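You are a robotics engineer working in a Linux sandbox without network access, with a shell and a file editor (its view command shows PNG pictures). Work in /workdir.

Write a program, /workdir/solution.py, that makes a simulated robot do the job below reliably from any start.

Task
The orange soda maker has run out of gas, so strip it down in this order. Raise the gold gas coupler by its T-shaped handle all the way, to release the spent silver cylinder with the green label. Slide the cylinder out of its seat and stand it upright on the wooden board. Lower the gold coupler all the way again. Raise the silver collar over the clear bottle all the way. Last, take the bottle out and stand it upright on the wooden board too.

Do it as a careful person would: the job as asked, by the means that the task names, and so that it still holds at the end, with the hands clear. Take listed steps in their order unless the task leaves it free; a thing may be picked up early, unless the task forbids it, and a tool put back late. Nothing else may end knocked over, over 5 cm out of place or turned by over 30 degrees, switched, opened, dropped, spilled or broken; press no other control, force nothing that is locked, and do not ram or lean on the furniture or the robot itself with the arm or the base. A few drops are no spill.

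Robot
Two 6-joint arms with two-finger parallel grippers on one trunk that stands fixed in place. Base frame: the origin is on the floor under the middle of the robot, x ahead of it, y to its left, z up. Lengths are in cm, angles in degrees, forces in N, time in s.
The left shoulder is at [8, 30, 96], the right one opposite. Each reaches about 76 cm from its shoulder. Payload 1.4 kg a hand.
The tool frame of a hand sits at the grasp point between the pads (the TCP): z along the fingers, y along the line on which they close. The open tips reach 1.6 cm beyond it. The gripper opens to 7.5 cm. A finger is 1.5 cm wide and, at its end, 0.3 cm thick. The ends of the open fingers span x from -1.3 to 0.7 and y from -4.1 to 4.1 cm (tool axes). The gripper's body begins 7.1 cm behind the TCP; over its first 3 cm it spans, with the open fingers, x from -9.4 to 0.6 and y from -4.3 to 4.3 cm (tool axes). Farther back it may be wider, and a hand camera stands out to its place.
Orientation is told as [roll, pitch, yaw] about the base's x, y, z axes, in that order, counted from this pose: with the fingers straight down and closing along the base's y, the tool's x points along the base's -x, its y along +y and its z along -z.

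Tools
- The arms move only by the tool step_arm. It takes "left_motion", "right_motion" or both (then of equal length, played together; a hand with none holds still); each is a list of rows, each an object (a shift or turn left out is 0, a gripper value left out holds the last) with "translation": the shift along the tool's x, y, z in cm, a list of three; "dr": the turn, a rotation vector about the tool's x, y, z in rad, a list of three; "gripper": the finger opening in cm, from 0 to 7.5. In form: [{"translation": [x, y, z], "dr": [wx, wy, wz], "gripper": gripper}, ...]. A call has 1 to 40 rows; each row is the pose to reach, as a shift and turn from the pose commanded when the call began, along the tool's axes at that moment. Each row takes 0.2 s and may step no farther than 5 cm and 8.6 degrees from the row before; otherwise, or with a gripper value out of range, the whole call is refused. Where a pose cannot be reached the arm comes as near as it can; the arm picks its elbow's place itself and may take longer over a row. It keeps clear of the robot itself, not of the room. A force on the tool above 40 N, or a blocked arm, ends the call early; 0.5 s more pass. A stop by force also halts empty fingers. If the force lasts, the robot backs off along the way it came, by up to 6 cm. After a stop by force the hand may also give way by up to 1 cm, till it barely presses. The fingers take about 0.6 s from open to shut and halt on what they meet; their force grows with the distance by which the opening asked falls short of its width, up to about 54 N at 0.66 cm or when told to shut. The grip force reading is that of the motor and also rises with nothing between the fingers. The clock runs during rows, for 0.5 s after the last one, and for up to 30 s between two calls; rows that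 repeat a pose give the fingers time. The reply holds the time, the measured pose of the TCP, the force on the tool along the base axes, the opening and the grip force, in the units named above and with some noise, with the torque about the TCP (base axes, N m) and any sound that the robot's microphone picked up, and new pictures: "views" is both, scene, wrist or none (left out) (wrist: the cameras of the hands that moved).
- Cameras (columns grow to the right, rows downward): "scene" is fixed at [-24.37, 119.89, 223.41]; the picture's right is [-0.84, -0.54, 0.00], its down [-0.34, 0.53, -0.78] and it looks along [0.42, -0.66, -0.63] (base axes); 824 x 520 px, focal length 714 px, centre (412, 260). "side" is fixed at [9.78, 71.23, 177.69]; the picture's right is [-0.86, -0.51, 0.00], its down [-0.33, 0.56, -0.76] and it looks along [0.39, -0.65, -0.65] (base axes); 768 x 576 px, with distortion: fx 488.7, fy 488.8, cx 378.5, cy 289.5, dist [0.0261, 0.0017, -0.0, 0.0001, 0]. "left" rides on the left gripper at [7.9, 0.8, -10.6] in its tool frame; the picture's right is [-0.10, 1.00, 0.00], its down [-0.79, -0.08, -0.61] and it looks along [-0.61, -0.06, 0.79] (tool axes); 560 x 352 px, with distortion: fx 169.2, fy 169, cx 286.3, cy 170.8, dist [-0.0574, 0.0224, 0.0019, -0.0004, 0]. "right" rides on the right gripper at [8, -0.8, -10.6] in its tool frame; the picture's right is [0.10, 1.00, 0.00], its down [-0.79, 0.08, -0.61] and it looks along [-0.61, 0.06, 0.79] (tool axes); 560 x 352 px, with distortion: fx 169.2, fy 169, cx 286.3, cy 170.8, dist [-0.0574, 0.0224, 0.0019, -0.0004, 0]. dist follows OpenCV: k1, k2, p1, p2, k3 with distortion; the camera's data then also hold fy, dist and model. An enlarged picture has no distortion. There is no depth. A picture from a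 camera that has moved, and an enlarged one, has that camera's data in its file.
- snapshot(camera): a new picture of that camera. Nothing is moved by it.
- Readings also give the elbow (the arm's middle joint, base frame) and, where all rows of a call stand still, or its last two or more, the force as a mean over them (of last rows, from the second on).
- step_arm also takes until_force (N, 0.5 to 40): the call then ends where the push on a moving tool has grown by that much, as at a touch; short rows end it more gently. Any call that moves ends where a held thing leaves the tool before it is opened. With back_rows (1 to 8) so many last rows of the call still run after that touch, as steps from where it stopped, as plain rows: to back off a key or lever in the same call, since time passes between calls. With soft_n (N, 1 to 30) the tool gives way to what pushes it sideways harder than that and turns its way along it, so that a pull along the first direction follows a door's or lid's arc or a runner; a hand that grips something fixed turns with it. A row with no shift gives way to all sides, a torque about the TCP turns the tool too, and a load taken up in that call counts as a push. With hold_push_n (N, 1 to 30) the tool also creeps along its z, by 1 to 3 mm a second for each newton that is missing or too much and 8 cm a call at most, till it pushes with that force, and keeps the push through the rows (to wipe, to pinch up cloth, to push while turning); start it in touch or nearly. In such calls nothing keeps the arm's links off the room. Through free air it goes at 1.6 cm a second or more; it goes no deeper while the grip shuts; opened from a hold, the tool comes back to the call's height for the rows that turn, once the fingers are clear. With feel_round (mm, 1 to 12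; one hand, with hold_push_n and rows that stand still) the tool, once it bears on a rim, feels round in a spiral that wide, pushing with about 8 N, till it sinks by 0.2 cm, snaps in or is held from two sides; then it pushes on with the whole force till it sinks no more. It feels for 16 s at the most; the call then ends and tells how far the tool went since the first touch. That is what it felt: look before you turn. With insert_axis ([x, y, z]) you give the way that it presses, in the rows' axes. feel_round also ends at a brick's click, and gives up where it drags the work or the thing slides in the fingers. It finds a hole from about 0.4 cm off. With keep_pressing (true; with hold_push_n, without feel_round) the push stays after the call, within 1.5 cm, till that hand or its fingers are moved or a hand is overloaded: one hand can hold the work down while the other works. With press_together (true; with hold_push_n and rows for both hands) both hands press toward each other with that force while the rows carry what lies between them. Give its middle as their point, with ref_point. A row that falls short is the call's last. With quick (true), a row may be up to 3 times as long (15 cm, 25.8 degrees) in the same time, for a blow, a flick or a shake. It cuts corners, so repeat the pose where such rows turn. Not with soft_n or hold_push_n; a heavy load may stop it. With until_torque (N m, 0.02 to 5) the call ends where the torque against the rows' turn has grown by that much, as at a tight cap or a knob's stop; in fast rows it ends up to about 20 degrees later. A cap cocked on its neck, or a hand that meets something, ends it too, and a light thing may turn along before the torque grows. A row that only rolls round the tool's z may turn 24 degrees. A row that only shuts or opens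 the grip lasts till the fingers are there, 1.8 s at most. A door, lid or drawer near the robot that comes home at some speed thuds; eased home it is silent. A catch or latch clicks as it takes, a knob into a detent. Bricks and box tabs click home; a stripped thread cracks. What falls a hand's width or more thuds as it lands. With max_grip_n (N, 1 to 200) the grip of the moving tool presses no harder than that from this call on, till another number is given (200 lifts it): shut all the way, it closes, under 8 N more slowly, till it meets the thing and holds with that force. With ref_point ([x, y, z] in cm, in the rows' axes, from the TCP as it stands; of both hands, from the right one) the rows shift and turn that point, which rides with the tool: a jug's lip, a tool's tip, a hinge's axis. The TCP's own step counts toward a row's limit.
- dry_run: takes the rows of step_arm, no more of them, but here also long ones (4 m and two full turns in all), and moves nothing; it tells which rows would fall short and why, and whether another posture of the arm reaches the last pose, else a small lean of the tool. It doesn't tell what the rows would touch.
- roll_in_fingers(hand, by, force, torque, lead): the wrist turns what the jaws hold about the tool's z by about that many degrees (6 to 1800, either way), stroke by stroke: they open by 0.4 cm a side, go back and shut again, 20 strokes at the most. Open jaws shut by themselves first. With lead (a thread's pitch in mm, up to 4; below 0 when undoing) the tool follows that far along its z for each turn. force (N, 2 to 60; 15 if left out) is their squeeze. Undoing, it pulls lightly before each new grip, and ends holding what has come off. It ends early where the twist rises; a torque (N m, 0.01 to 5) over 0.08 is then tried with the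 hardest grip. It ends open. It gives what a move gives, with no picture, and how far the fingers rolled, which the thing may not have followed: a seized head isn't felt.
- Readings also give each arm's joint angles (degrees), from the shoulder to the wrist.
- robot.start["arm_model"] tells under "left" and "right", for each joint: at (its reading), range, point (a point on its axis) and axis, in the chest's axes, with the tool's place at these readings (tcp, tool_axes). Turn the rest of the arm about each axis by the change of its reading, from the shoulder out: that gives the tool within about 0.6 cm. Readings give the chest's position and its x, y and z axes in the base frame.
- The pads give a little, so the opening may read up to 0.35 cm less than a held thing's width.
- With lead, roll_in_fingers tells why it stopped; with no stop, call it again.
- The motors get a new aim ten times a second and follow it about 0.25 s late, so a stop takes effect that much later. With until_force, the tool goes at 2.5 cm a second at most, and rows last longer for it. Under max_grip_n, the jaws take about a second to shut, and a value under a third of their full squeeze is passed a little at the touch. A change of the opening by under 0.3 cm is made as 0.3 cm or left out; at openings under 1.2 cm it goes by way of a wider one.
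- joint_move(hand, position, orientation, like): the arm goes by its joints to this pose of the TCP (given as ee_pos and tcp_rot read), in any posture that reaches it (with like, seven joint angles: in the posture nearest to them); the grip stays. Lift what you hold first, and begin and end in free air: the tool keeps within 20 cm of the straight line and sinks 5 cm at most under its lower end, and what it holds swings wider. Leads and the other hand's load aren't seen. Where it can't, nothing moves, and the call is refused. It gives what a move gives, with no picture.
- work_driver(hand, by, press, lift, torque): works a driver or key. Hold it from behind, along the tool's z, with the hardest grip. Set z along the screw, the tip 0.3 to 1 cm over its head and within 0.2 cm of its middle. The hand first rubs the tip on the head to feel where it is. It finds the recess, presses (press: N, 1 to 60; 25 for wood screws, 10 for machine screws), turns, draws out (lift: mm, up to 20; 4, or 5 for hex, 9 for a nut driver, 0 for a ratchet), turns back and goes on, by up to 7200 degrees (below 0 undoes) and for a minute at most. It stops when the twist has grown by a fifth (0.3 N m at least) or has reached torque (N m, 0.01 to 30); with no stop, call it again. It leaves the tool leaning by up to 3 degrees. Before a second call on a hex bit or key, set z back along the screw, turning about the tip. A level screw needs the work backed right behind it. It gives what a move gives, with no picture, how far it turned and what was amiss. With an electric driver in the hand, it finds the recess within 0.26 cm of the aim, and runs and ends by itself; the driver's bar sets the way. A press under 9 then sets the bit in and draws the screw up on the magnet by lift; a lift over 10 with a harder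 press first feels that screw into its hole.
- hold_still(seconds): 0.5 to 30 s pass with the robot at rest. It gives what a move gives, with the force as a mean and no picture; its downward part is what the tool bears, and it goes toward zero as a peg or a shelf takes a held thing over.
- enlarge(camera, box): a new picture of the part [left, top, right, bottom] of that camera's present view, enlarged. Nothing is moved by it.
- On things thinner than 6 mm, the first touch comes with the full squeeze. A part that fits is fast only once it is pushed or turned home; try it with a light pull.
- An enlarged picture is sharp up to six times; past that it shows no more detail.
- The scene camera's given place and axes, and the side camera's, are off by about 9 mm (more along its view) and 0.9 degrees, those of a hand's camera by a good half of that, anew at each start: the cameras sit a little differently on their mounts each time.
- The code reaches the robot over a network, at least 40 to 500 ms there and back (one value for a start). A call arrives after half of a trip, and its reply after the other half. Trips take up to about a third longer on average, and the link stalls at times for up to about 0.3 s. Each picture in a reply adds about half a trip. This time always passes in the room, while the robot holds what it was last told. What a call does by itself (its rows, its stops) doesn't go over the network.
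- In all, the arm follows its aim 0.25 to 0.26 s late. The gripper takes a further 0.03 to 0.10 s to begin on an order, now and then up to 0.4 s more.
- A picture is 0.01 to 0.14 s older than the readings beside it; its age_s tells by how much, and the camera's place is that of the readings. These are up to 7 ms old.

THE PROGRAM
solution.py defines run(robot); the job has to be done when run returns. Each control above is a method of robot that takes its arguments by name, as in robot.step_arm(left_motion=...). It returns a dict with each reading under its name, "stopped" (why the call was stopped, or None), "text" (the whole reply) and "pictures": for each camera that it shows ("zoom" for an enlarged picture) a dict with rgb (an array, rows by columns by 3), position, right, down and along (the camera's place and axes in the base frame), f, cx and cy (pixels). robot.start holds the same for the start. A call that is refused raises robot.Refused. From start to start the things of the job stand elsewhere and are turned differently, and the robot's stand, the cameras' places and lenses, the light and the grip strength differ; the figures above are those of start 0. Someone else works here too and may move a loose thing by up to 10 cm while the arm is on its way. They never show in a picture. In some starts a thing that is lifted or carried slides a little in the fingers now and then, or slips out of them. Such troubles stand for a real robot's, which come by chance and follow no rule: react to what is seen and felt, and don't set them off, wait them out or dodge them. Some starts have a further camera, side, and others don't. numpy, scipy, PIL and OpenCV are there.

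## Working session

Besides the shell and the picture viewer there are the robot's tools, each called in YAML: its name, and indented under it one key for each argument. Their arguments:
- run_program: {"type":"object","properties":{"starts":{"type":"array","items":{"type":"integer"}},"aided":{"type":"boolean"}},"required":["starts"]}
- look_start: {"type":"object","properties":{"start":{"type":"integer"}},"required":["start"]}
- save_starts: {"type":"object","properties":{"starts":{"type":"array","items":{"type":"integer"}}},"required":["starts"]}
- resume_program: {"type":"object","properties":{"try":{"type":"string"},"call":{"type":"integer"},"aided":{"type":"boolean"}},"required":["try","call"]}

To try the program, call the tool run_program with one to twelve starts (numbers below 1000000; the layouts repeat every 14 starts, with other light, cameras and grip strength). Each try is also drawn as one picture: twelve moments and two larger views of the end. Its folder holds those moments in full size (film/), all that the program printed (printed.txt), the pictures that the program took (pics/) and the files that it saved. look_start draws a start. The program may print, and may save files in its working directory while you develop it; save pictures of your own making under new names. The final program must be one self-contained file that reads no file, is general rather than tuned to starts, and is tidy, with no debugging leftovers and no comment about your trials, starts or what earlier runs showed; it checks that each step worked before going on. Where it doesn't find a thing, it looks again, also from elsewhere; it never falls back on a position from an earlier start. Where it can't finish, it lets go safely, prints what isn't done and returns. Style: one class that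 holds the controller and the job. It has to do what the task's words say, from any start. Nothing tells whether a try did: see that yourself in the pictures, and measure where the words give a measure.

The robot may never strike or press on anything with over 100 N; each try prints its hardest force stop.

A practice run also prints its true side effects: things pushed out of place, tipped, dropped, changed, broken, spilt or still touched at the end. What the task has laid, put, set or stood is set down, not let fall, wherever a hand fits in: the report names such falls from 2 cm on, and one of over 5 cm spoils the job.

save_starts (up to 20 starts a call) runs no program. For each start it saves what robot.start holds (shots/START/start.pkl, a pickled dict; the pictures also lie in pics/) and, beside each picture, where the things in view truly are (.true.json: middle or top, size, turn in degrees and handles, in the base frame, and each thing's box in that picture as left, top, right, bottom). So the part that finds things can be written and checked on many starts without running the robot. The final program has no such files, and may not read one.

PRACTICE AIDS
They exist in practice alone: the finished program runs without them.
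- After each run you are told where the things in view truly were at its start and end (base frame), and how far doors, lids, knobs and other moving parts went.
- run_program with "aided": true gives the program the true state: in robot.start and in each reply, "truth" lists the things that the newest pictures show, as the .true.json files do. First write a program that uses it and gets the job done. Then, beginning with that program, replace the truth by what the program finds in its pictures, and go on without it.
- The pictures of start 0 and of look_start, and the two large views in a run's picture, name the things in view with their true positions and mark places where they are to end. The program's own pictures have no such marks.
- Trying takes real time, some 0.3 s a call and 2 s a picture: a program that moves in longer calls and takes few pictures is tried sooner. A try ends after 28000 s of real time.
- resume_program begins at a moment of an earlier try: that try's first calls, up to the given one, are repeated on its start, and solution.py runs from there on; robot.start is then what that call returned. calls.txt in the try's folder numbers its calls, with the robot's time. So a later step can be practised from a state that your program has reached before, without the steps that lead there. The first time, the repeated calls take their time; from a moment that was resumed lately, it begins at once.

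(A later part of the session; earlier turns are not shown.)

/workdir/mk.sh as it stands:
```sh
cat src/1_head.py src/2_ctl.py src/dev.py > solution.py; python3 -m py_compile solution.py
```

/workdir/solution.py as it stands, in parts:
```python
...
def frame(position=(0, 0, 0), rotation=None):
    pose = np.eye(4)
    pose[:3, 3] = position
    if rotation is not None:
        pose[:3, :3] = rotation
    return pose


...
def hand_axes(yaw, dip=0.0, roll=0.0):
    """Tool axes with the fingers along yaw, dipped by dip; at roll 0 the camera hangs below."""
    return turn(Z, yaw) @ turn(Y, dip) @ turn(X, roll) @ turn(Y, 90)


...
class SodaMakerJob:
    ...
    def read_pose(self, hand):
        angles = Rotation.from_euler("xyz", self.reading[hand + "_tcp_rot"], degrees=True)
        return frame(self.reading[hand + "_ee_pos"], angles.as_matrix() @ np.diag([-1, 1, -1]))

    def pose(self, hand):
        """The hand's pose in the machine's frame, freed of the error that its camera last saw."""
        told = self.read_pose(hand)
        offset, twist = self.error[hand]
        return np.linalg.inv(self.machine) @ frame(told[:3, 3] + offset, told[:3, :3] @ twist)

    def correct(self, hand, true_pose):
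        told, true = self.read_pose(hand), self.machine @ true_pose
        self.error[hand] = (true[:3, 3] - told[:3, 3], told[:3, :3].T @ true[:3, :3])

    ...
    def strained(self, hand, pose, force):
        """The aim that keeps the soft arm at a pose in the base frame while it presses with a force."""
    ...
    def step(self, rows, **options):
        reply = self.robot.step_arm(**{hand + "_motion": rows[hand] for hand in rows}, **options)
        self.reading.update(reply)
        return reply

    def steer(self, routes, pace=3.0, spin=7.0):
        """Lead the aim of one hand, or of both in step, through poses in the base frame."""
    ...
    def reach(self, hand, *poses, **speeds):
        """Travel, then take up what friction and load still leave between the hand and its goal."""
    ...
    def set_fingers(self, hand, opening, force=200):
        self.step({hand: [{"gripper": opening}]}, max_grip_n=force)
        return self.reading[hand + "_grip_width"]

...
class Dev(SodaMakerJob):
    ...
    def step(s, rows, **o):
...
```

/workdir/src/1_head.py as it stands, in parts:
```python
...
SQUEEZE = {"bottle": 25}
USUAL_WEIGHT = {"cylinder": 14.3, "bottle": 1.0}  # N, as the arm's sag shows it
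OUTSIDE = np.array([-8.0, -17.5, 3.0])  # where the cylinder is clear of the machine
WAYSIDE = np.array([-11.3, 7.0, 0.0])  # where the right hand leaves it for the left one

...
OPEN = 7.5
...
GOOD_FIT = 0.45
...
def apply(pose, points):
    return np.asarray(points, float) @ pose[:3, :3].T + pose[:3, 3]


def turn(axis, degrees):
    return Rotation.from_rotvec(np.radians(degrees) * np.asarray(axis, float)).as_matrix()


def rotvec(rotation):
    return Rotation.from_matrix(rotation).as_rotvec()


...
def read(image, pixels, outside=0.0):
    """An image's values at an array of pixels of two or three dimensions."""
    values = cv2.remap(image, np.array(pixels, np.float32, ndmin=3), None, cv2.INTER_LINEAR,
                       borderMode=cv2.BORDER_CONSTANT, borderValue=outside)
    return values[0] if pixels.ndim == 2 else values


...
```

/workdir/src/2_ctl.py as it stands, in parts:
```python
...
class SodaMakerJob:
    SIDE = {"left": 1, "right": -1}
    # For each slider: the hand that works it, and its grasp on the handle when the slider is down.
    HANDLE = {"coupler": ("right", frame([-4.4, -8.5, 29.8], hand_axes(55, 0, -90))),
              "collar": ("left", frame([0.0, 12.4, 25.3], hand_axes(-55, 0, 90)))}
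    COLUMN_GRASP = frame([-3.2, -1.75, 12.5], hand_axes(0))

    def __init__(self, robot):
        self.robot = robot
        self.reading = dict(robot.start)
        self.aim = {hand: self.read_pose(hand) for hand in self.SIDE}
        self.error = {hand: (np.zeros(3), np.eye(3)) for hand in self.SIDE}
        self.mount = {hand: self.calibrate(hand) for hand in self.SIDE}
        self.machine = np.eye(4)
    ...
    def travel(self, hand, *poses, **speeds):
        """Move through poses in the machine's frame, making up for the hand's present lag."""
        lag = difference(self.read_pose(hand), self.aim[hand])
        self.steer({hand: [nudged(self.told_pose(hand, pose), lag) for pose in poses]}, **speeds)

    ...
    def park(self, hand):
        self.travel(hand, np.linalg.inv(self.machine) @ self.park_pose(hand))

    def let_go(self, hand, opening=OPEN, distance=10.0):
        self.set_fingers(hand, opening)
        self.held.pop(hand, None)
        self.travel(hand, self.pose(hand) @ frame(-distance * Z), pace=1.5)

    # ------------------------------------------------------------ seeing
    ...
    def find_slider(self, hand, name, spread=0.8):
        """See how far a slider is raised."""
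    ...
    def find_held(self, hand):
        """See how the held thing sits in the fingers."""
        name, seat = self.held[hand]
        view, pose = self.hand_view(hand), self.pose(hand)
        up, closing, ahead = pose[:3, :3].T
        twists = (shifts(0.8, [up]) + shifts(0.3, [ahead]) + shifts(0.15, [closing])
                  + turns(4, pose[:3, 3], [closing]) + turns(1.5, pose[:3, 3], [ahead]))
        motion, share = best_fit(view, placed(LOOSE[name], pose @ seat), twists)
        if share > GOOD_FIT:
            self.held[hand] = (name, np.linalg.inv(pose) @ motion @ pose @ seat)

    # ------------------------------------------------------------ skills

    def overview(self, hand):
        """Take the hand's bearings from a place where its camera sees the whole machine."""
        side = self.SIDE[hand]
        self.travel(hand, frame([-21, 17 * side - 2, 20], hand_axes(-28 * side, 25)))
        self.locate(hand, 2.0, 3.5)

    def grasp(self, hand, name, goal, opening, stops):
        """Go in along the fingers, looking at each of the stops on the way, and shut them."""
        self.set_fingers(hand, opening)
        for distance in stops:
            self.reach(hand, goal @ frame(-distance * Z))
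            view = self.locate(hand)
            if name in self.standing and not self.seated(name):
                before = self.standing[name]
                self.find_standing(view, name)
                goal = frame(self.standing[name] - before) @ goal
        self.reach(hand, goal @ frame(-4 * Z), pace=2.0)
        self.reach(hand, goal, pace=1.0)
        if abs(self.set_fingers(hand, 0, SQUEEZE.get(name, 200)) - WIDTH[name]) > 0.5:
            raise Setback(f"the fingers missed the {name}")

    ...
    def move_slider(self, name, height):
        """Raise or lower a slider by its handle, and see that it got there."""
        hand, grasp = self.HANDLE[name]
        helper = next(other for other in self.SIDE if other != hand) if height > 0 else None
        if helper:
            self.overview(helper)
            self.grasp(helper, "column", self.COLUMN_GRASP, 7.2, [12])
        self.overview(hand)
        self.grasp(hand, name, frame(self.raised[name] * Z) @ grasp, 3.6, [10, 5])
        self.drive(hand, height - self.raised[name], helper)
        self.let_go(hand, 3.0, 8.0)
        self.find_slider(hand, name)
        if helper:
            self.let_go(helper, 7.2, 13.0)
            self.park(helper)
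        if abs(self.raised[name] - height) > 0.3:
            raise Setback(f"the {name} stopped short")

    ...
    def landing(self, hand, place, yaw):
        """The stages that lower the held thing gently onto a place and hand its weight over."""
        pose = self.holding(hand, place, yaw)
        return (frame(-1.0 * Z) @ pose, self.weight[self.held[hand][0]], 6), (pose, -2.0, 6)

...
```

```bash
cd /workdir && cat src/dev.py && cat lg.sh && cat t8.py && ls runs | tail -8
```

```text
# ======================= development only
import pickle, time, traceback
np.set_printoptions(precision=2, suppress=True, linewidth=190)
_LOG = open('log.txt', 'w')
def log(*a, **k):
    print(*a, file=_LOG, flush=True, **k)
def ypr(R): return Rotation.from_matrix(R @ turn(Y, 90).T).as_euler('ZYX', degrees=True).round(1)
def draw(view, solids, name):
    im = np.clip(np.exp(view['log']) - 15, 0, 255); im = (255 * (im / 255) ** .7).astype(np.uint8)
    im = cv2.resize(im, None, fx=2, fy=2, interpolation=cv2.INTER_CUBIC)
    P = outline(view, solids)[0]
    if len(P):
        for u, v in (project(view, P) * 2 + .5): cv2.circle(im, (int(u * 16), int(v * 16)), 12, (0, 255, 255), -1, cv2.LINE_AA, 4)
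    cv2.imwrite(name, im[:, :, ::-1], [cv2.IMWRITE_JPEG_QUALITY, 85])
_best_fit = best_fit
JOB = []
def best_fit(view, solids, twists, blockers=()):
    t = time.process_time(); motion, share = _best_fit(view, solids, twists, blockers); s = JOB[0]; s.fits += 1
    eye = view['pose'][:3, 3] + 13 * view['pose'][:3, 2]
    name = 'fit%03d_%02d' % (s.n, s.fits)
    log('   %s share %.2f moved' % (name, share), (apply(motion, eye) - eye).round(1), np.degrees(rotvec(motion[:3, :3])).round(1), '%.1fs' % (time.process_time() - t))
    draw(view, placed(solids, motion), name + '.jpg')
    pickle.dump(dict(pic=s.pic, pose=view['pose'], clear=view['clear'] > 0, solids=solids, twists=twists, blockers=blockers, motion=motion, share=share), open(name + '.pkl', 'wb'))
    return motion, share
class Dev(SodaMakerJob):
    n = 0; fits = 0; T = {}; pic = None
    def __init__(s, robot):
        JOB.append(s); super().__init__(robot); s.truth()
    def truth(s):
        t = s.reading.get('truth')
        if t: s.T.update({x['name']: x for x in (t if isinstance(t, list) else t['things'])})
        return s.T
    def tru(s):
        T = s.truth()
        if 'soda maker' not in T: return ''
        m = np.array(T['soda maker']['centre']) - 18.5 * Z
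        f = lambda n, h: '%st%s' % ((np.array(T[n]['centre']) - m - h * Z).round(1), T[n].get('tilt')) if n in T else ''
        return '| m%st%s y%s cp %s col %s cyl%s bot%s' % (m[:2].round(1), T['soda maker']['tilt'], round(T['soda maker']['yaw'] % 360 - 180), T.get('gas coupler', {}).get('now'), T.get('soda maker collar', {}).get('now'), f('gas cylinder', 13.6), f('soda bottle', 11.25))
    def step(s, rows, **o):
        r = super().step(rows, **o); s.n += 1
        if r.get('pictures'): s.pic = next(iter(r['pictures'].values()))
        extra = [l[:250] for l in r['text'].split('\n') if not l.startswith(('time', 'left_', 'right_', 'chest', 'stopped', 'stops so', 'truth')) and 'joints allow' not in l and l.strip()]
        for hand in rows:
            P = s.pose(hand); last = rows[hand][-1]
            lag = difference(s.read_pose(hand), s.aim[hand] @ frame(last.get('translation', [0, 0, 0]), Rotation.from_rotvec(last.get('dr', [0, 0, 0])).as_matrix()))
            log('%d %.0fs %s n%d' % (s.n, r['time'], hand[0], len(rows[hand])), P[:3, 3].round(1), ypr(P[:3, :3]).round().astype(int), 'lag', lag[:3].round(1), 'F%s w%.2f' % (np.array(r[hand + '_ft_force']).round().astype(int), r[hand + '_grip_width']), ('!! %s %s' % (r['stopped'] or '', extra or '')) if r['stopped'] or extra else '', s.tru())
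        return r
    def find_board(s, *a, **k):
        q = super().find_board(*a, **k); T = s.T.get('wooden board'); b = s.board
        log('   board', b[:2, 3], round(np.degrees(np.arctan2(b[1, 0], b[0, 0])) % 180), q, (np.array(T['centre']) - s.T['soda maker']['centre'])[:2] if T else '', T['yaw'] % 180 if T else '')
        return q
def _trace(name):
    f = getattr(SodaMakerJob, name)
    def g(s, *a, **k):
        if name not in ('hop', 'find_held', 'find_standing', 'hover', 'weigh'): log('>>', name, *[x.round(1) if isinstance(x, np.ndarray) and x.ndim == 1 else x for x in a if isinstance(x, (str, float, int)) or (isinstance(x, np.ndarray) and x.ndim == 1)], '@%d' % s.n)
        try: r = f(s, *a, **k)
        except Setback as e: log('!! setback in', name, e); raise
        if name == 'find_slider': log('   raised', s.raised, s.tru())
        if name == 'find_machine': log('   machine', s.machine[:3, 3], np.degrees(rotvec(s.machine[:3, :3]))[2], s.tru())
        if name in ('release', 'pick', 'drive', 'weigh', 'hover', 'hop'): log('   done', name, {k: round(float(v), 1) for k, v in s.weight.items()} if name in ('weigh', 'hover') else '', *[s.foot(h).round(1) for h in s.held], s.tru())
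        if name == 'find_standing': log('   standing', s.standing[a[1]].round(1), s.tru())
        return r
    setattr(Dev, name, g)
for _n in ('grasp', 'drive', 'pick', 'release', 'weigh', 'hover', 'hop', 'find_standing', 'find_slider', 'find_machine', 'find_held', 'unseat_cylinder', 'move_slider'): _trace(_n)
def run(robot):
    try: Dev(robot).run()
    except Exception: log('!!', traceback.format_exc())
# usage: lg.sh dir [grep pattern] [width]
grep -E "${2:-.}" $1/log.txt | grep -v '^  File\|^    [a-z~^]*[.^~(:]\|^    raise\|^    return\|Traceback' | sed 's/  */ /g; s/\[ /[/g; s/ \]/]/g; s/\. / /g; s/\.\]/]/g; s/np.float64//g; s/; the commanded pose is now the measured one//' | cut -c1-${3:-200}
from kin import *
np.set_printoptions(precision=0,suppress=True,linewidth=170)
K=np.array([80,80,80,40,10,10.])
def C(h,p,R,F):
    q,e=arms[h].ik(np.array(p,float),R); pc,Rc,P,A=arms[h].fk(q,True)
    J=np.cross(A,pc-P)/100; dq=np.degrees(J@F/K); qa=q+dq
    lim=arms[h].lim; ok=e<.1 and (qa>lim[:,0]).all() and (qa<lim[:,1]).all()
    return q,ok,np.linalg.norm(arms[h].fk(qa)[0]-pc),dq
for yaw,roll in((-55,90),(-75,90),(-85,90),(-55,-90),(-75,-90)):
  for sl in ([.08,.5,1],[0,.25,1]):
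    print(yaw,roll,sl,end=': ')
    for m in([53,-9,91],[58,-9,91],[63,-14,91],[68,-4,91]):
        q,ok,l,dq=C('left',np.add(m,[0,12.4,29]),hand_rot(yaw,0,roll),30*np.array(sl)); print('%4.1f%s(%d)'%(l,' ' if ok else 'x',q[4]-90),dq.round().astype(int).tolist(),end=' ')
    print()
for m in([53,-9,91],[58,-9,91],[63,-14,91],[68,-4,91]):
    q,ok,l,dq=C('right',np.add(m,[-3.2,-1.75,12.5]),hand_rot(0),-30*np.array([.08,.5,1.07])); print('helper',l.round(),ok,q,dq)
    q,ok,l,dq=C('right',np.add(m,[-4.4,-8.5,34]),hand_rot(55,0,-90),30*np.array([-.06,-.18,1])); print('coupler',l.round(),ok,q,dq)
015_start1
016_start1
017_start1
018_start1
018_start4
019_start1
019_start4
020_start4
```

View /workdir/start0/pics/000_side.png

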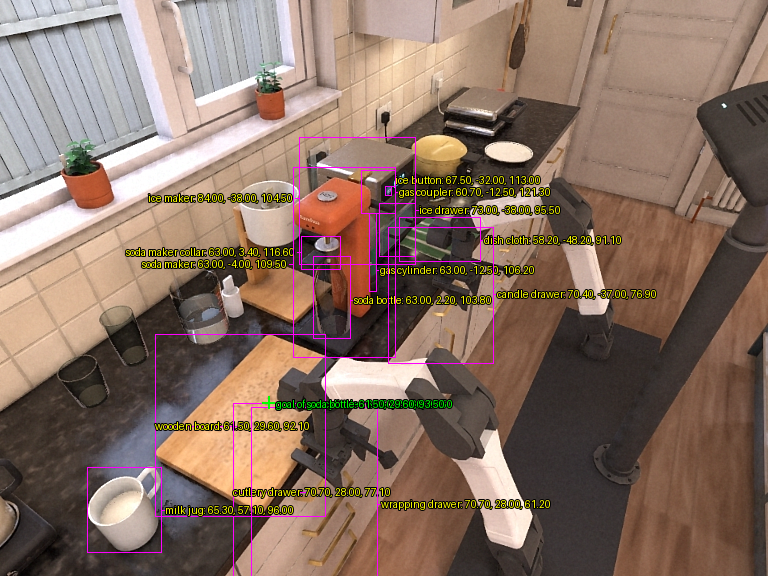

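```bash
cd /workdir && sh lg.sh runs/019_start4 '.' 230 | tail -42; cat shots/0/*side*.true.json | head -c 2500
```

```text
148 265s l n2 [-3 16.7 24.6] [-55 1 90] lag [0.2 -0.2 0.1] F[-9 2 -2] w3.61 | m[68.1 -4.5]t0 y0 cp -0.0 col 4.5 cyl[-0.3 41.8 2.2]t0 bot[0 6.2 1.5]t0
149 266s l n1 [-2.7 16.6 25.6] [-55 0 90] lag [0.1 -0.3 -0.2] F[-5 0 1] w3.61 | m[68.1 -4.5]t0 y0 cp -0.0 col 4.5 cyl[-0.3 41.8 2.2]t0 bot[0 6.2 1.5]t0
150 267s l n1 [-2.8 16.4 25.6] [-55 0 90] lag [0 -0.2 -0.5] F[2 1 2] w3.61 | m[68.1 -4.5]t0 y0 cp -0.0 col 4.5 cyl[-0.3 41.8 2.2]t0 bot[0 6.2 1.5]t0
151 268s l n1 [-2.7 16.5 25.1] [-55 0 90] lag [-0.1 -0.2 -0.3] F[1 0 1] w3.61 | m[68.1 -4.5]t0 y0 cp -0.0 col 4.5 cyl[-0.3 41.8 2.2]t0 bot[0 6.2 1.5]t0
152 269s l n1 [-2.7 16.5 25.1] [-55 0 90] lag [-0.1 -0.2 -0.3] F[1 0 1] w3.61 | m[68.1 -4.5]t0 y0 cp -0.0 col 4.5 cyl[-0.3 41.8 2.2]t0 bot[0 6.2 1.5]t0
 fit152_30 share 0.64 moved [-0.2 -0.1 0.4] [0.8 -0.3 0.1] 0.2s
153 270s l n1 [-2.6 15.6 25.3] [-55 0 90] lag [0.2 -0.1 -0.3] F[-6 3 -2] w3.61 | m[68.1 -4.5]t0 y0 cp -0.0 col 4.5 cyl[-0.3 41.8 2.2]t0 bot[0 6.2 1.5]t0
154 271s l n1 [-2.3 15.6 25.4] [-55 0 90] lag [0.2 -0.1 -0.4] F[-10 2 -2] w3.61 | m[68.1 -4.5]t0 y0 cp -0.0 col 4.5 cyl[-0.3 41.8 2.2]t0 bot[0 6.2 1.5]t0
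155 273s l n4 [-0 12.6 25.4] [-55 0 90] lag [0.3 -0.3 -0.5] F[-5 1 -1] w3.61 | m[68.1 -4.5]t0 y0 cp -0.0 col 4.5 cyl[-0.3 41.8 2.2]t0 bot[0 6.2 1.5]t0
156 274s l n1 [-0.1 12.4 25.4] [-55 0 90] lag [0.4 -0.3 -0.5] F[-5 2 -1] w3.61 | m[68.1 -4.5]t0 y0 cp -0.0 col 4.5 cyl[-0.3 41.8 2.2]t0 bot[0 6.2 1.5]t0
157 275s l n1 [0 12.4 25.1] [-55 0 90] lag [0.2 -0.2 -0.3] F[-6 2 0] w1.18 | m[68.1 -4.5]t0 y0 cp -0.0 col 4.45 cyl[-0.3 41.8 2.2]t0 bot[0 6.2 1.5]t0
>> drive left 4.5 right @157
158 278s l n12 [0.1 12.8 25.3] [-55 0 90] lag [-0 1 2.7] F[-1 -1 -5] w1.18 | m[68.1 -4.5]t0 y0 cp -0.0 col 4.44 cyl[-0.3 41.8 2.2]t0 bot[0.1 6.2 1.5]t0
158 278s r n12 [-3 -2.3 12.3] [-1 -1 0] lag [-0.2 -1.1 -4.1] F[-1 1 5] w5.29 | m[68.1 -4.5]t0 y0 cp -0.0 col 4.44 cyl[-0.3 41.8 2.2]t0 bot[0.1 6.2 1.5]t0
159 282s l n11 [0.2 12.8 25.4] [-54 1 90] lag [-0.1 1 2.8] F[4 -2 0] w1.18 | m[68.2 -4.5]t0 y0 cp -0.0 col 4.38 cyl[-0.4 41.8 2.2]t0 bot[0 6.2 1.7]t0
159 282s r n11 [-3 -2.3 12.3] [-1 -1 0] lag [-0.2 -1.1 -4.1] F[-6 -2 1] w5.29 | m[68.2 -4.5]t0 y0 cp -0.0 col 4.38 cyl[-0.4 41.8 2.2]t0 bot[0 6.2 1.7]t0
160 285s l n11 [0.2 12.8 25.8] [-54 0 90] lag [-0.1 0.9 2.4] F[5 -2 1] w1.18 | m[68.2 -4.4]t0 y0 cp -0.0 col 3.87 cyl[-0.4 41.7 2.2]t0 bot[0 6.2 1.5]t0
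160 285s r n11 [-2.9 -2.3 12.3] [-1 -1 0] lag [-0.3 -1.2 -4] F[-8 -2 1] w5.29 | m[68.2 -4.4]t0 y0 cp -0.0 col 3.87 cyl[-0.4 41.7 2.2]t0 bot[0 6.2 1.5]t0
161 288s l n11 [0.3 12.9 26.9] [-54 -1 91] lag [-0.2 0.9 1.8] F[14 -4 6] w1.18 | m[68.2 -4.4]t0 y0 cp -0.0 col 2.82 cyl[-0.4 41.7 2.2]t0 bot[0.1 6.2 1.5]t0
161 288s r n11 [-2.8 -2.2 12.2] [0 -2 0] lag [-0.3 -1.2 -4] F[-6 0 1] w5.29 | m[68.2 -4.4]t0 y0 cp -0.0 col 2.82 cyl[-0.4 41.7 2.2]t0 bot[0.1 6.2 1.5]t0
162 291s l n12 [0.3 13.1 27.8] [-53 0 90] lag [-0.2 0.7 1.9] F[5 -3 2] w1.18 | m[68.3 -4.2]t0 y0 cp -0.0 col 1.9 cyl[-0.5 41.5 2.2]t0 bot[0 6.2 1.5]t0
162 291s r n12 [-2.8 -2 12.2] [0 -2 0] lag [-0.4 -1.4 -4] F[-7 -2 0] w5.29 | m[68.3 -4.2]t0 y0 cp -0.0 col 1.9 cyl[-0.5 41.5 2.2]t0 bot[0 6.2 1.5]t0
163 294s l n12 [0.2 13.3 29.5] [-53 -1 90] lag [-0.2 0.5 1.1] F[11 -4 6] w1.18 | m[68.3 -4]t0 y0 cp -0.0 col 0.17 cyl[-0.5 41.3 2.2]t0 bot[0 6.2 1.5]t0
163 294s r n12 [-2.7 -1.9 12.2] [0 -2 0] lag [-0.5 -1.6 -4] F[-7 -2 0] w5.29 | m[68.3 -4]t0 y0 cp -0.0 col 0.17 cyl[-0.5 41.3 2.2]t0 bot[0 6.2 1.5]t0
164 297s l n12 [0.1 13.6 29.7] [-53 1 90] lag [-0.2 0.2 2.7] F[6 -1 2] w1.18 | m[68.3 -3.6]t1 y1 cp -0.0 col 0.17 cyl[-0.5 40.9 2.1]t0 bot[-0.1 6.1 1.6]t1
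164 297s r n12 [-2.7 -1.6 12.3] [0 -2 0] lag [-0.4 -1.8 -4.1] F[0 1 0] w5.29 | m[68.3 -3.6]t1 y1 cp -0.0 col 0.17 cyl[-0.5 40.9 2.1]t0 bot[-0.1 6.1 1.6]t1
165 299s l n4 [0.1 13.5 29.5] [-53 1 90] lag [-0 0.1 0.1] F[1 0 0] w1.18 | m[68.3 -3.6]t1 y1 cp -0.0 col 0.17 cyl[-0.5 40.9 2.1]t0 bot[-0.1 6.1 1.6]t1
165 299s r n4 [-2.8 -1.4 12.5] [1 -3 0] lag [0 -0.2 -0.2] F[-4 -2 -1] w5.29 | m[68.3 -3.6]t1 y1 cp -0.0 col 0.17 cyl[-0.5 40.9 2.1]t0 bot[-0.1 6.1 1.6]t1
 done drive | m[68.3 -3.6]t1 y1 cp -0.0 col 0.17 cyl[-0.5 40.9 2.1]t0 bot[-0.1 6.1 1.6]t1
166 300s l n1 [0.2 13.6 29] [-53 2 90] lag [-0.1 -0.1 0.7] F[-4 2 -3] w2.97 | m[68.3 -3.7]t0 y1 cp -0.0 col 0.17 cyl[-0.5 41 2.2]t0 bot[-0.1 6.2 1.7]t0
167 302s l n6 [-4.4 19.9 29.2] [-53 2 89] lag [-0.3 0 0.7] F[8 0 2] w2.97 | m[68.3 -3.7]t0 y1 cp -0.0 col 0.18 cyl[-0.5 41 2.2]t0 bot[-0.1 6.2 1.7]t0
>> find_slider left collar @167
168 303s l n1 [-4.4 19.9 29.2] [-53 2 89] lag [-0.4 0 0.8] F[6 -1 3] w2.97 | m[68.3 -3.7]t0 y1 cp -0.0 col 0.18 cyl[-0.5 41 2.2]t0 bot[-0.1 6.2 1.7]t0
 fit168_31 share 0.63 moved [0.3 0.8 0.1] [0.4 0.5 0.2] 0.2s
 raised {'coupler': 0.0, 'collar': 4.038083986080778} | m[68.3 -3.7]t0 y1 cp -0.0 col 0.18 cyl[-0.5 41 2.2]t0 bot[-0.1 6.2 1.7]t0
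169 305s r n1 [-2.8 -1.5 12.4] [1 -3 0] lag [0 -0.1 -0.1] F[-2 -1 0] w7.20 | m[68.2 -3.7]t0 y1 cp -0.0 col 0.18 cyl[-0.4 41 2.2]t0 bot[0 6.2 1.5]t0
170 307s r n9 [-15.5 -1.5 11.3] [1 -2 0] lag [-0.2 -0.2 0.4] F[7 5 -1] w7.20 | m[68.2 -3.7]t0 y1 cp -0.0 col 0.18 cyl[-0.4 41 2.2]t0 bot[0 6.2 1.5]t0
171 311s r n13 [-38.1 -31.6 21.8] [19 37 0] lag [-0 0 0.1] F[-1 2 -5] w7.20 | m[68.2 -3.7]t0 y1 cp -0.0 col 0.18 cyl[-0.4 41 2.2]t0 bot[0 6.2 1.5]t0
!! setback in move_slider the collar stopped short
 ~~~~~~~~~~~~~~^^
 ~^^^^^^^^^^^^
<run_path>.Setback: the collar stopped shortcat: 'shots/0/*side*.true.json': No such file or directory
```

```bash
cd /workdir && cat job.py; sed -n '158,174p' runs/019_start4/calls.txt | cut -c1-150; grep -n "machine" runs/019_start4/log.txt | head; ls runs/019_start4 | grep -v fit; tail -20 runs/019_start4/printed.txt; sh lg.sh runs/019_start1 '.' 200 | tail -24
```

```text
def run(robot):
    robot.step_arm(left_motion=[{}],right_motion=[{}],views='wrist')
    for c in ('scene','side'):
        if c in robot.start['pictures'] or 1:
            try:
                v=make_view(robot.snapshot(camera=c)['pictures'][c]); u=project(v,np.array([[68.3,8,121.]]))[0]
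                robot.enlarge(camera=c,box=[int(u[0]-45),int(u[1]-35),int(u[0]+45),int(u[1]+35)])
            except Exception as e: print(e)
158 274.1 s step_arm
159 275.3 s step_arm
160 278.5 s step_arm
161 281.5 s step_arm
162 284.6 s step_arm
163 287.6 s step_arm
164 290.9 s step_arm
165 294.1 s step_arm
166 297.3 s step_arm
167 298.9 s step_arm
168 300.1 s step_arm
169 302.1 s step_arm
170 303.1 s step_arm
171 304.7 s step_arm
172 307.2 s step_arm
173 310.8 s step_arm
3:>> find_machine @1
4:   machine [67.82 -3.53 92.5 ] 0.17736901362880975 | m[68. -4.]t0 y0 cp -0.0 col 4.5 cyl[ 0.  -8.5  1.6]t0 bot[0.  6.2 1.5]t0
calls.txt
film
film.png
log.txt
pics
printed.txt
solution.py
164 326s l n19 [-0.4 13 27.6] [-54 0 91] lag [0.5 0.6 1.1] F[2 -3 2] w1.17 | m[57.8 -9.5]t0 y2 cp -0.0 col 2.47 cyl[10 41.7 2.2]t0 bot[-0.3 6.2 1.5]t0
164 326s r n19 [-3.1 -1.5 12.4] [0 -2 0] lag [-0.3 -1.3 -3.3] F[1 3 0] w5.28 | m[57.8 -9.5]t0 y2 cp -0.0 col 2.47 cyl[10 41.7 2.2]t0 bot[-0.3 6.2 1.5]t0
165 331s l n19 [-0.3 13 29] [-54 0 91] lag [0.4 0.7 1.3] F[2 -2 4] w1.17 | m[57.8 -9.5]t0 y2 cp -0.0 col 1.12 cyl[10 41.7 2.2]t0 bot[-0.2 6.2 1.5]t0
165 331s r n19 [-3 -1.5 12.4] [0 -3 0] lag [-0.4 -1.3 -3.3] F[-2 2 0] w5.31 | m[57.8 -9.5]t0 y2 cp -0.0 col 1.12 cyl[10 41.7 2.2]t0 bot[-0.2 6.2 1.5]t0
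166 335s l n19 [-0.2 13 29.7] [-54 1 91] lag [0.3 0.7 1.9] F[1 -2 3] w1.17 | m[57.8 -9.5]t0 y2 cp -0.0 col 0.37 cyl[10 41.7 2.2]t0 bot[-0.2 6.2 1.5]t0
166 335s r n19 [-3 -1.6 12.4] [0 -2 0] lag [-0.4 -1.3 -3.3] F[-4 1 0] w5.31 | m[57.8 -9.5]t0 y2 cp -0.0 col 0.37 cyl[10 41.7 2.2]t0 bot[-0.2 6.2 1.5]t0
167 338s l n19 [-1 13.8 30] [-54 6 91] lag [1 -0.1 2.4] F[-15 5 -11] w1.26 !! stopped in row 10 (left hand): the arm was blocked | m[57.6 -8.6]t0 y4 cp -0.0 col 0.3 cyl[10.2 40.8 2.2]t0 bot[-0.5 6.1 1
167 338s r n19 [-3.1 -0.9 12.3] [2 -7 1] lag [-0.3 -2 -3.2] F[-2 0 3] w5.31 !! stopped in row 10 (left hand): the arm was blocked | m[57.6 -8.6]t0 y4 cp -0.0 col 0.3 cyl[10.2 40.8 2.2]t0 bot[-0.5 6.1 
168 339s l n1 [-0.5 13.5 29.9] [-55 6 91] lag [-0.4 0.4 0.1] F[-3 2 -3] w1.23 | m[57.8 -8.9]t0 y4 cp -0.0 col 0.29 cyl[10 41.1 2.1]t0 bot[-0.4 6.2 1.6]t0
168 339s r n1 [-3 -1 12.4] [2 -7 1] lag [-0.1 0.2 -0.1] F[0 0 0] w5.28 | m[57.8 -8.9]t0 y4 cp -0.0 col 0.29 cyl[10 41.1 2.1]t0 bot[-0.4 6.2 1.6]t0
 done drive | m[57.8 -8.9]t0 y4 cp -0.0 col 0.29 cyl[10 41.1 2.1]t0 bot[-0.4 6.2 1.6]t0
169 340s l n1 [-0.3 13.8 29.5] [-54 7 90] lag [-0.6 -0 0.5] F[-3 1 -1] w3.03 | m[57.8 -9]t0 y4 cp -0.0 col 0.29 cyl[10 41.2 2.2]t0 bot[-0.4 6.2 1.7]t0
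170 342s l n6 [-4.7 20.1 31.6] [-52 4 92] lag [-1 0.1 -0.7] F[5 -1 2] w3.03 | m[57.8 -9]t0 y4 cp -0.0 col 0.29 cyl[10 41.2 2.2]t0 bot[-0.4 6.2 1.5]t0
>> find_slider left collar @170
171 344s l n1 [-4.7 20.1 31.6] [-52 4 92] lag [-1 0.1 -0.7] F[2 -1 2] w3.03 | m[57.8 -9]t0 y4 cp -0.0 col 0.3 cyl[10 41.2 2.2]t0 bot[-0.4 6.2 1.5]t0
 fit171_31 share 0.56 moved [-0.3 0.4 0.5] [3.2 0.4 0.8] 0.2s
 raised {'coupler': 0.0, 'collar': 3.526635305908817} | m[57.8 -9]t0 y4 cp -0.0 col 0.3 cyl[10 41.2 2.2]t0 bot[-0.4 6.2 1.5]t0
172 345s r n1 [-3 -1.7 11.5] [0 -5 0] lag [-0.1 0.8 0.8] F[-1 1 0] w7.20 | m[57.8 -9]t0 y4 cp -0.0 col 0.3 cyl[10 41.2 2.2]t0 bot[-0.4 6.2 1.5]t0
173 348s r n9 [-15.7 -1.4 10.2] [0 -3 -2] lag [-0.4 0.6 1] F[4 2 -1] w7.20 | m[57.8 -9]t0 y4 cp -0.0 col 0.3 cyl[10 41.2 2.2]t0 bot[-0.4 6.2 1.5]t0
174 351s r n10 [-27.2 -24.4 25] [21 38 0] lag [0.4 -0.5 -0.6] F[0 3 -5] w7.20 | m[57.8 -9]t0 y4 cp -0.0 col 0.3 cyl[10 41.2 2.2]t0 bot[-0.4 6.2 1.5]t0
!! setback in move_slider the collar stopped short
 ~~~~~~~~~~~~~~^^
 ~^^^^^^^^^^^^
<run_path>.Setback: the collar stopped short
```

```bash
cd /workdir && cat > job.py <<'EOF'
def run(robot):
    r=robot.step_arm(left_motion=[{}],right_motion=[{}],views='wrist')
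    robot.start['pictures']=r['pictures']
    SodaMakerJob.calibrate=lambda s,h: np.eye(4)
    s=Dev(robot); s.reading.update(r)
    s.machine=frame([67.82,-3.53,92.5])
    s.correct('left',frame([0.2,13.6,29.0],hand_axes(-53,2,90)))
    P=s.pose('left')
    s.reach('left',P@frame(-4*Z))
    s.set_fingers('left',0)
    s.reach('left',frame(-1.2*Z)@P@frame(-4*Z))
    s.reach('left',frame(-1.2*Z)@P@frame(-0.3*Z))
    Q=s.read_pose('left')
    for f in (8,12,16,20):
        s.steer({'left':[s.strained('left',frame(0.8*Z)@Q,f*k*np.array([0.05,0.4,1])) for k in (.25,.5,.75,1,1,1,1,.5,0.1)]},pace=4.5)
        s.step({'left':[{}]},views='wrist')
EOF
sh mk.sh; cat job.py >> solution.py; grep -n "'arm_model'\|\"arm_model\"" src/*.py | head
```

```text
src/2_ctl.py:49:        point = np.add(self.robot.start["arm_model"][hand]["point"][0], self.reading["chest position"])
src/2_ctl.py:54:        model, motion, twists = self.robot.start["arm_model"][hand], np.eye(4), []
src/2_ctl_old.py:75:        model, motion, twists = self.robot.start["arm_model"][hand], np.eye(4), []
```

resume_program:
  try: "019_start4"
  call: 168
  aided: true

```text
start 4: the program ran to its end; ended at 330 s after 20 calls; force stops 0; side effects: soda maker is still touched; soda collar is still touched; picture: runs/021_start4/film.png
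truly, at the start (base frame, cm): gas coupler middle [65.7, -12.5, 121.3], slid to -0.0 (shut 0.0, open 5.2); gas cylinder middle [68.0, -12.5, 106.2], turned 180.0 degrees; wooden board middle [67.7, 29.8, 92.1], turned 179.0 degrees; soda maker collar middle [68.0, 3.4, 116.6], slid to 4.5 (shut 0.0, open 4.5); soda bottle middle [68.0, 2.2, 103.8], turned 180.0 degrees; dish cloth middle [63.2, -48.2, 91.1], its own corners [[53.8, -38.4, 91.1], [53.3, -57.1, 91.1], [72.1, -57.7, 91.1], [72.6, -39.1, 91.1]], 100% lying open; cutlery drawer middle [75.7, 28.0, 77.1], slid to 0.0 (shut 0.0, open 41.0); candle drawer middle [75.4, -37.0, 76.9], slid to 0.0 (shut 0.0, open 41.0); ice drawer middle [78.0, -38.0, 95.5], slid to 0.0 (shut 0.0, open 14.0); ice button middle [72.5, -32.0, 113.0], slid to -0.0 (shut 0.0, open 0.2); milk jug middle [70.3, 57.1, 96.0], turned -80.0 degrees; soda maker middle [68.0, -4.0, 109.5], turned 180.0 degrees
truly, at the end (base frame, cm): gas coupler middle [66.1, -12.0, 121.3], slid to -0.0 (shut 0.0, open 5.2); gas cylinder middle [67.8, 37.3, 106.8], turned -158.0 degrees; wooden board middle [67.7, 29.8, 92.1], turned 179.0 degrees; soda maker collar middle [68.2, 3.9, 121.1], slid to -0.0 (shut 0.0, open 4.5); soda bottle middle [68.2, 2.7, 103.8], turned -179.0 degrees; soda maker middle [68.3, -3.5, 109.5], turned -179.0 degrees; fizz button middle [68.2, 1.5, 128.3], slid to -0.0 (shut 0.0, open 0.2); old filter cartridge middle [88.0, -3.0, 116.9], turned -90.0 degrees; water filter middle [88.5, -3.0, 106.0], turned -90.0 degrees; ice button middle [72.5, -32.0, 113.0], slid to -0.0 (shut 0.0, open 0.2); new filter cartridge middle [94.0, 9.5, 96.7], turned -90.0 degrees; water jug middle [95.6, 16.2, 98.5], turned -70.0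 degrees; ice drawer middle [78.0, -38.0, 95.5], slid to 0.0 (shut 0.0, open 14.0); ice maker middle [89.0, -38.0, 104.5], turned -90.0 degrees; candle drawer middle [75.4, -37.0, 76.9], slid to 0.0 (shut 0.0, open 41.0); cutlery drawer middle [75.7, 28.0, 77.1], slid to 0.0 (shut 0.0, open 41.0)
truly, parts that move: gas coupler slides from 0 (shut) to 52 (open) mm: -0 at the start, -0 to -0 on the way, -0 at the end; soda maker collar slides from 0 (shut) to 45 (open) mm: 45 at the start, -0 to 45 on the way, -0 at the end; cutlery drawer slides from 0 (shut) to 410 (open) mm: 0 at the start, 0 to 0 on the way, 0 at the end; candle drawer slides from 0 (shut) to 410 (open) mm: 0 at the start, 0 to 0 on the way, 0 at the end; ice drawer slides from 0 (shut) to 140 (open) mm: 0 at the start, 0 to 0 on the way, 0 at the end; ice button slides from 0 (shut) to 2 (open) mm: -0 at the start, -0 to -0 on the way, -0 at the end; fizz button slides from 0 (shut) to 2 (open) mm: -0 at the start, -0 to -0 on the way, -0 at the end
```

```bash
cd /workdir && sh lg.sh runs/021_start4 '.' 200 | tail -24
```

```text
1 303s l n2 [-2 16.7 28.9] [-53 2 90] lag [-0.2 0.1 0.2] F[9 -2 3] w2.97 | m[68.3 -3.6]t0 y1 cp -0.0 col 0.18 cyl[-0.5 40.9 2.2]t0 bot[-0.1 6.1 1.7]t0
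2 304s l n1 [-2.2 16.8 29.1] [-53 2 90] lag [-0.2 0 0.2] F[5 -2 2] w2.97 | m[68.3 -3.6]t0 y1 cp -0.0 col 0.19 cyl[-0.5 40.9 2.2]t0 bot[-0.1 6.1 1.7]t0
3 305s l n1 [-2.3 16.8 29] [-53 2 90] lag [-0.2 0.1 0.3] F[1 -1 -1] w0.00 | m[68.3 -3.6]t0 y1 cp -0.0 col 0.19 cyl[-0.5 40.9 2.2]t0 bot[-0.1 6.1 1.7]t0
4 306s l n1 [-2.3 16.8 28.2] [-53 2 90] lag [-0.1 0.1 -0] F[5 0 2] w0.00 | m[68.3 -3.6]t0 y1 cp -0.0 col 0.19 cyl[-0.5 40.9 2.2]t0 bot[-0.1 6.1 1.5]t0
5 307s l n1 [-2.3 16.8 28.2] [-53 2 90] lag [-0 0.2 -0.3] F[0 -1 0] w0.00 | m[68.3 -3.6]t0 y1 cp -0.0 col 0.19 cyl[-0.5 40.9 2.2]t0 bot[-0.1 6.2 1.5]t0
6 308s l n1 [-2.3 16.8 28.1] [-53 2 90] lag [0 0.2 -0.5] F[2 -1 0] w0.00 | m[68.3 -3.6]t0 y1 cp -0.0 col 0.19 cyl[-0.5 40.9 2.2]t0 bot[-0.1 6.2 1.5]t0
7 309s l n1 [-2.2 16.8 28.1] [-53 2 90] lag [0.1 0.2 -0.7] F[-1 0 0] w0.00 | m[68.3 -3.6]t0 y1 cp -0.0 col 0.19 cyl[-0.5 40.9 2.2]t0 bot[-0.1 6.2 1.5]t0
8 310s l n2 [-0.2 14.2 27.9] [-53 2 90] lag [0.3 -0.1 -0.7] F[-10 4 -4] w0.00 | m[68.3 -3.6]t0 y1 cp -0.0 col 0.17 cyl[-0.5 40.9 2.2]t0 bot[-0.1 6.1 1.5]t0
9 311s l n1 [0.1 14 27.7] [-53 2 90] lag [0.2 -0.3 -0.6] F[-13 4 -6] w0.00 | m[68.3 -3.6]t0 y1 cp -0.0 col 0.17 cyl[-0.5 40.9 2.2]t0 bot[-0.1 6.1 1.5]t0
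10 312s l n1 [0.2 13.9 27.8] [-53 2 90] lag [0 -0.4 -0.6] F[5 0 2] w0.00 | m[68.3 -3.6]t0 y1 cp -0.0 col 0.17 cyl[-0.5 40.9 2.2]t0 bot[-0.1 6.1 1.5]t0
11 313s l n1 [0.2 13.8 27.7] [-53 2 90] lag [-0.2 -0.3 -0.5] F[4 0 2] w0.00 | m[68.3 -3.6]t0 y1 cp -0.0 col 0.17 cyl[-0.5 40.9 2.2]t0 bot[-0.1 6.1 1.5]t0
12 315s l n9 [0.1 14.2 27.8] [-52 4 88] lag [0 -0.1 1.4] F[0 0 1] w0.00 | m[68.3 -3.6]t0 y0 cp -0.0 col 0.17 cyl[-0.5 40.9 2.2]t0 bot[-0.1 6.2 1.5]t0
13 316s l n1 [0.1 14.2 27.8] [-52 4 88] lag [0 -0.1 1.4] F[-2 0 0] w0.00 | m[68.3 -3.6]t0 y0 cp -0.0 col 0.17 cyl[-0.5 40.9 2.2]t0 bot[-0.1 6.2 1.5]t0
14 320s l n11 [0.1 14.5 27.9] [-52 4 88] lag [-0 -0.2 1.8] F[-13 3 -7] w0.00 | m[68.3 -3.6]t0 y0 cp -0.0 col 0.16 cyl[-0.5 40.9 2.2]t0 bot[-0.1 6.2 1.5]t0
15 321s l n1 [0.1 14.4 27.9] [-52 4 88] lag [-0 -0.2 1.7] F[-8 2 -4] w0.00 | m[68.3 -3.6]t0 y0 cp -0.0 col 0.16 cyl[-0.5 40.9 2.2]t0 bot[-0.1 6.2 1.5]t0
16 324s l n11 [0.1 15 28.3] [-51 5 88] lag [0 -0.7 1.7] F[0 2 1] w0.00 | m[68.3 -3.6]t0 y1 cp -0.0 col -0.0 cyl[-0.5 40.9 2.2]t0 bot[-0.1 6.2 1.5]t0
17 325s l n1 [0.1 15 28.3] [-51 5 88] lag [0 -0.7 1.7] F[-3 2 0] w0.00 | m[68.3 -3.6]t0 y1 cp -0.0 col -0.0 cyl[-0.5 40.9 2.2]t0 bot[-0.1 6.2 1.5]t0
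18 329s l n15 [0 15.2 28.3] [-51 5 88] lag [0 -0.7 2.1] F[-12 4 -5] w0.00 | m[68.3 -3.5]t0 y1 cp -0.0 col -0.0 cyl[-0.5 40.8 2.2]t0 bot[-0.1 6.2 1.5]t0
19 330s l n1 [0 15.2 28.3] [-51 5 88] lag [0 -0.7 2.1] F[-7 3 -2] w0.00 | m[68.3 -3.5]t0 y1 cp -0.0 col -0.0 cyl[-0.5 40.8 2.2]t0 bot[-0.1 6.2 1.5]t0
```

```bash
cd /workdir && cp src/2_ctl.py src/2_ctl_v2.py && python - <<'EOF'
import re
p='src/2_ctl.py'; s=open(p).read()
s=s.replace('''    # For each slider: the hand that works it, and its grasp on the handle when the slider is down.
    HANDLE = {"coupler": ("right", frame([-4.4, -8.5, 29.8], hand_axes(55, 0, -90))),
              "collar": ("left", frame([0.0, 12.4, 25.3], hand_axes(-55, 0, 90)))}
''','''    # For each slider: the hand that works it, its grasp on the lowered handle, and its way there.
    HANDLE = {"coupler": ("right", frame([-4.4, -8.5, 29.8], hand_axes(55, 0, -90)), turn(Z, 55) @ X),
              "collar": ("left", frame([0.0, 12.9, 25.3], hand_axes(-68, 0, 90)), turn(Z, -35) @ X)}
''')
s=s.replace('''    def let_go(self, hand, opening=OPEN, distance=10.0):
        self.set_fingers(hand, opening)
        self.held.pop(hand, None)
        self.travel(hand, self.pose(hand) @ frame(-distance * Z), pace=1.5)
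''','''    def let_go(self, hand, opening=OPEN, distance=10.0, way=None):
        """Open the fingers and draw back along them, or along the given way in."""
        self.set_fingers(hand, opening)
        self.held.pop(hand, None)
        pose = self.pose(hand)
        self.travel(hand, frame(-distance * (pose[:3, 2] if way is None else way)) @ pose, pace=1.5)
''')
s=s.replace('''    def grasp(self, hand, name, goal, opening, stops):
        """Go in along the fingers, looking at each of the stops on the way, and shut them."""
        self.set_fingers(hand, opening)
        for distance in stops:
            self.reach(hand, goal @ frame(-distance * Z))
''','''    def grasp(self, hand, name, goal, opening, stops, way=None):
        """Go in along the fingers or the given way, looking at each of the stops, and shut them."""
        way = goal[:3, 2] if way is None else way
        self.set_fingers(hand, opening)
        for distance in stops:
            self.reach(hand, frame(-distance * way) @ goal)
''')
s=s.replace("self.reach(hand, goal @ frame(-4 * Z), pace=2.0)","self.reach(hand, frame(-4 * way) @ goal, pace=2.0)")
s=s.replace('''        hand, grasp = self.HANDLE[name]
''','''        hand, grasp, way = self.HANDLE[name]
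''')
s=s.replace("@ grasp, 3.6, [10, 5])","@ grasp, 3.6, [10, 5], way)")
s=s.replace('''        self.let_go(hand, 3.0, 8.0)
        self.find_slider(hand, name)
        if helper:
            self.let_go(helper, 7.2, 13.0)
            self.park(helper)
        if abs(self.raised[name] - height) > 0.3:
''','''        self.let_go(hand, 3.0, 9.0, way)
        if helper:
            self.let_go(helper, 7.2, 13.0)
            self.park(helper)
        self.raised[name] = height
        self.overview(hand)
        self.find_slider(hand, name)
        if abs(self.raised[name] - height) > 0.4:
''')
s=s.replace('''        if share > GOOD_FIT:
            self.held[hand] = (name, np.linalg.inv(pose) @ motion @ pose @ seat)
''','''        if share > GOOD_FIT:
            if np.linalg.norm(rotvec(motion[:3, :3])) < np.radians(5):
                motion = frame(apply(motion, pose[:3, 3]) - pose[:3, 3])
            self.held[hand] = (name, np.linalg.inv(pose) @ motion @ pose @ seat)
''')
s=s.replace("(pose, -2.0, 6)","(pose, -1.0, 6)")
open(p,'w').write(s)
p='src/1_head.py'; s=open(p).read()
s=s.replace('"cylinder": 14.3','"cylinder": 13.6').replace("WAYSIDE = np.array([-11.3,","WAYSIDE = np.array([-10.9,")
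open(p,'w').write(s)
EOF
sh mk.sh
```

```text
(no output)
```

run_program:
  starts: [4,1]
  aided: true

```text
start 4: the program ran to its end; ended at 381 s after 212 calls; force stops 0; side effects: none; picture: runs/022_start4/film.png
truly, at the start (base frame, cm): gas coupler middle [65.7, -12.5, 121.3], slid to -0.0 (shut 0.0, open 5.2); gas cylinder middle [68.0, -12.5, 106.2], turned 180.0 degrees; wooden board middle [67.7, 29.8, 92.1], turned 179.0 degrees; soda maker collar middle [68.0, 3.4, 116.6], slid to 4.5 (shut 0.0, open 4.5); soda bottle middle [68.0, 2.2, 103.8], turned 180.0 degrees; dish cloth middle [63.2, -48.2, 91.1], its own corners [[53.8, -38.4, 91.1], [53.3, -57.1, 91.1], [72.1, -57.7, 91.1], [72.6, -39.1, 91.1]], 100% lying open; cutlery drawer middle [75.7, 28.0, 77.1], slid to 0.0 (shut 0.0, open 41.0); candle drawer middle [75.4, -37.0, 76.9], slid to 0.0 (shut 0.0, open 41.0); ice drawer middle [78.0, -38.0, 95.5], slid to 0.0 (shut 0.0, open 14.0); ice button middle [72.5, -32.0, 113.0], slid to -0.0 (shut 0.0, open 0.2); milk jug middle [70.3, 57.1, 96.0], turned -80.0 degrees; soda maker middle [68.0, -4.0, 109.5], turned 180.0 degrees
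truly, at the end (base frame, cm): gas coupler middle [66.3, -11.8, 121.3], slid to -0.0 (shut 0.0, open 5.2); gas cylinder middle [67.5, 37.5, 106.8], turned -157.0 degrees; wooden board middle [67.7, 29.8, 92.1], turned 179.0 degrees; soda maker collar middle [69.5, 4.0, 121.1], slid to 0.04 (shut 0.0, open 4.5); soda bottle middle [61.8, 26.7, 104.4], turned -173.0 degrees; dish cloth middle [63.2, -48.2, 91.1], its own corners [[53.8, -38.4, 91.1], [53.3, -57.1, 91.1], [72.1, -57.7, 91.1], [72.6, -39.1, 91.1]], 100% lying open; ice button middle [72.5, -32.0, 113.0], slid to -0.0 (shut 0.0, open 0.2)
truly, parts that move: gas coupler slides from 0 (shut) to 52 (open) mm: -0 at the start, -0 to 52 on the way, -0 at the end; soda maker collar slides from 0 (shut) to 45 (open) mm: 45 at the start, 0 to 45 on the way, 0.4 at the end; cutlery drawer slides from 0 (shut) to 410 (open) mm: 0 at the start, 0 to 0 on the way, 0 at the end; candle drawer slides from 0 (shut) to 410 (open) mm: 0 at the start, 0 to 0 on the way, 0 at the end; ice drawer slides from 0 (shut) to 140 (open) mm: 0 at the start, 0 to 0 on the way, 0 at the end; ice button slides from 0 (shut) to 2 (open) mm: -0 at the start, -0 to -0 on the way, -0 at the end; fizz button slides from 0 (shut) to 2 (open) mm: -0 at the start, -0 to -0 on the way, -0 at the end; froth button slides from 0 (shut) to 2 (open) mm: -0 at the start, -0 to -0 on the way, -0 at the end

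start 1: the program ran to its end; ended at 416 s after 212 calls; force stops 0; side effects: none; picture: runs/022_start1/film.png
truly, at the start (base frame, cm): gas coupler middle [55.7, -17.5, 121.3], slid to -0.0 (shut 0.0, open 5.2); gas cylinder middle [58.0, -17.5, 106.2], turned 180.0 degrees; wooden board middle [56.6, 26.9, 92.1], turned 179.0 degrees; soda maker collar middle [58.0, -1.6, 116.6], slid to 4.5 (shut 0.0, open 4.5); soda bottle middle [58.0, -2.8, 103.8], turned 180.0 degrees; dish cloth middle [53.2, -53.2, 91.1], its own corners [[43.8, -43.4, 91.1], [43.3, -62.1, 91.1], [62.1, -62.7, 91.1], [62.6, -44.1, 91.1]], 100% lying open; cutlery drawer middle [65.7, 23.0, 77.1], slid to 0.0 (shut 0.0, open 41.0); candle drawer middle [65.4, -42.0, 76.9], slid to 0.0 (shut 0.0, open 41.0); ice drawer middle [68.0, -43.0, 95.5], slid to 0.0 (shut 0.0, open 14.0); soda maker middle [58.0, -9.0, 109.5], turned 180.0 degrees; ice button middle [62.5, -37.0, 113.0], slid to -0.0 (shut 0.0, open 0.2); milk jug middle [60.3, 52.1, 96.0], turned -80.0 degrees; wrapping drawer middle [65.7, 23.0, 61.2], slid to 0.0 (shut 0.0, open 41.0)
truly, at the end (base frame, cm): gas coupler middle [56.3, -18.3, 121.3], slid to -0.0 (shut 0.0, open 5.2); gas cylinder middle [67.7, 31.9, 106.8], turned -149.0 degrees; wooden board middle [56.6, 26.9, 92.1], turned 179.0 degrees; soda maker collar middle [58.3, -2.3, 121.1], slid to 0.02 (shut 0.0, open 4.5); soda bottle middle [53.5, 20.8, 104.4], turned -178.0 degrees; ice button middle [62.5, -37.0, 113.0], slid to -0.0 (shut 0.0, open 0.2); dish cloth middle [53.2, -53.2, 91.1], its own corners [[43.8, -43.4, 91.1], [43.3, -62.1, 91.1], [62.1, -62.7, 91.1], [62.6, -44.1, 91.1]], 100% lying open; soda maker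 middle [58.4, -9.7, 109.5], turned -179.0 degrees; milk jug middle [60.3, 52.1, 96.0], turned -80.0 degrees; ice drawer middle [68.0, -43.0, 95.5], slid to 0.0 (shut 0.0, open 14.0); fizz button middle [58.4, -4.7, 128.3], slid to -0.0 (shut 0.0, open 0.2); ice maker middle [79.0, -43.0, 104.5], turned -90.0 degrees
truly, parts that move: gas coupler slides from 0 (shut) to 52 (open) mm: -0 at the start, -0 to 52 on the way, -0 at the end; soda maker collar slides from 0 (shut) to 45 (open) mm: 45 at the start, 0 to 45 on the way, 0.2 at the end; cutlery drawer slides from 0 (shut) to 410 (open) mm: 0 at the start, 0 to 0 on the way, 0 at the end; candle drawer slides from 0 (shut) to 410 (open) mm: 0 at the start, 0 to 0 on the way, 0 at the end; ice drawer slides from 0 (shut) to 140 (open) mm: 0 at the start, 0 to 0 on the way, 0 at the end; ice button slides from 0 (shut) to 2 (open) mm: -0 at the start, -0 to -0 on the way, -0 at the end; wrapping drawer slides from 0 (shut) to 410 (open) mm: 0 at the start, 0 to 0 on the way, 0 at the end; fizz button slides from 0 (shut) to 2 (open) mm: -0 at the start, -0 to -0 on the way, -0 at the end
```

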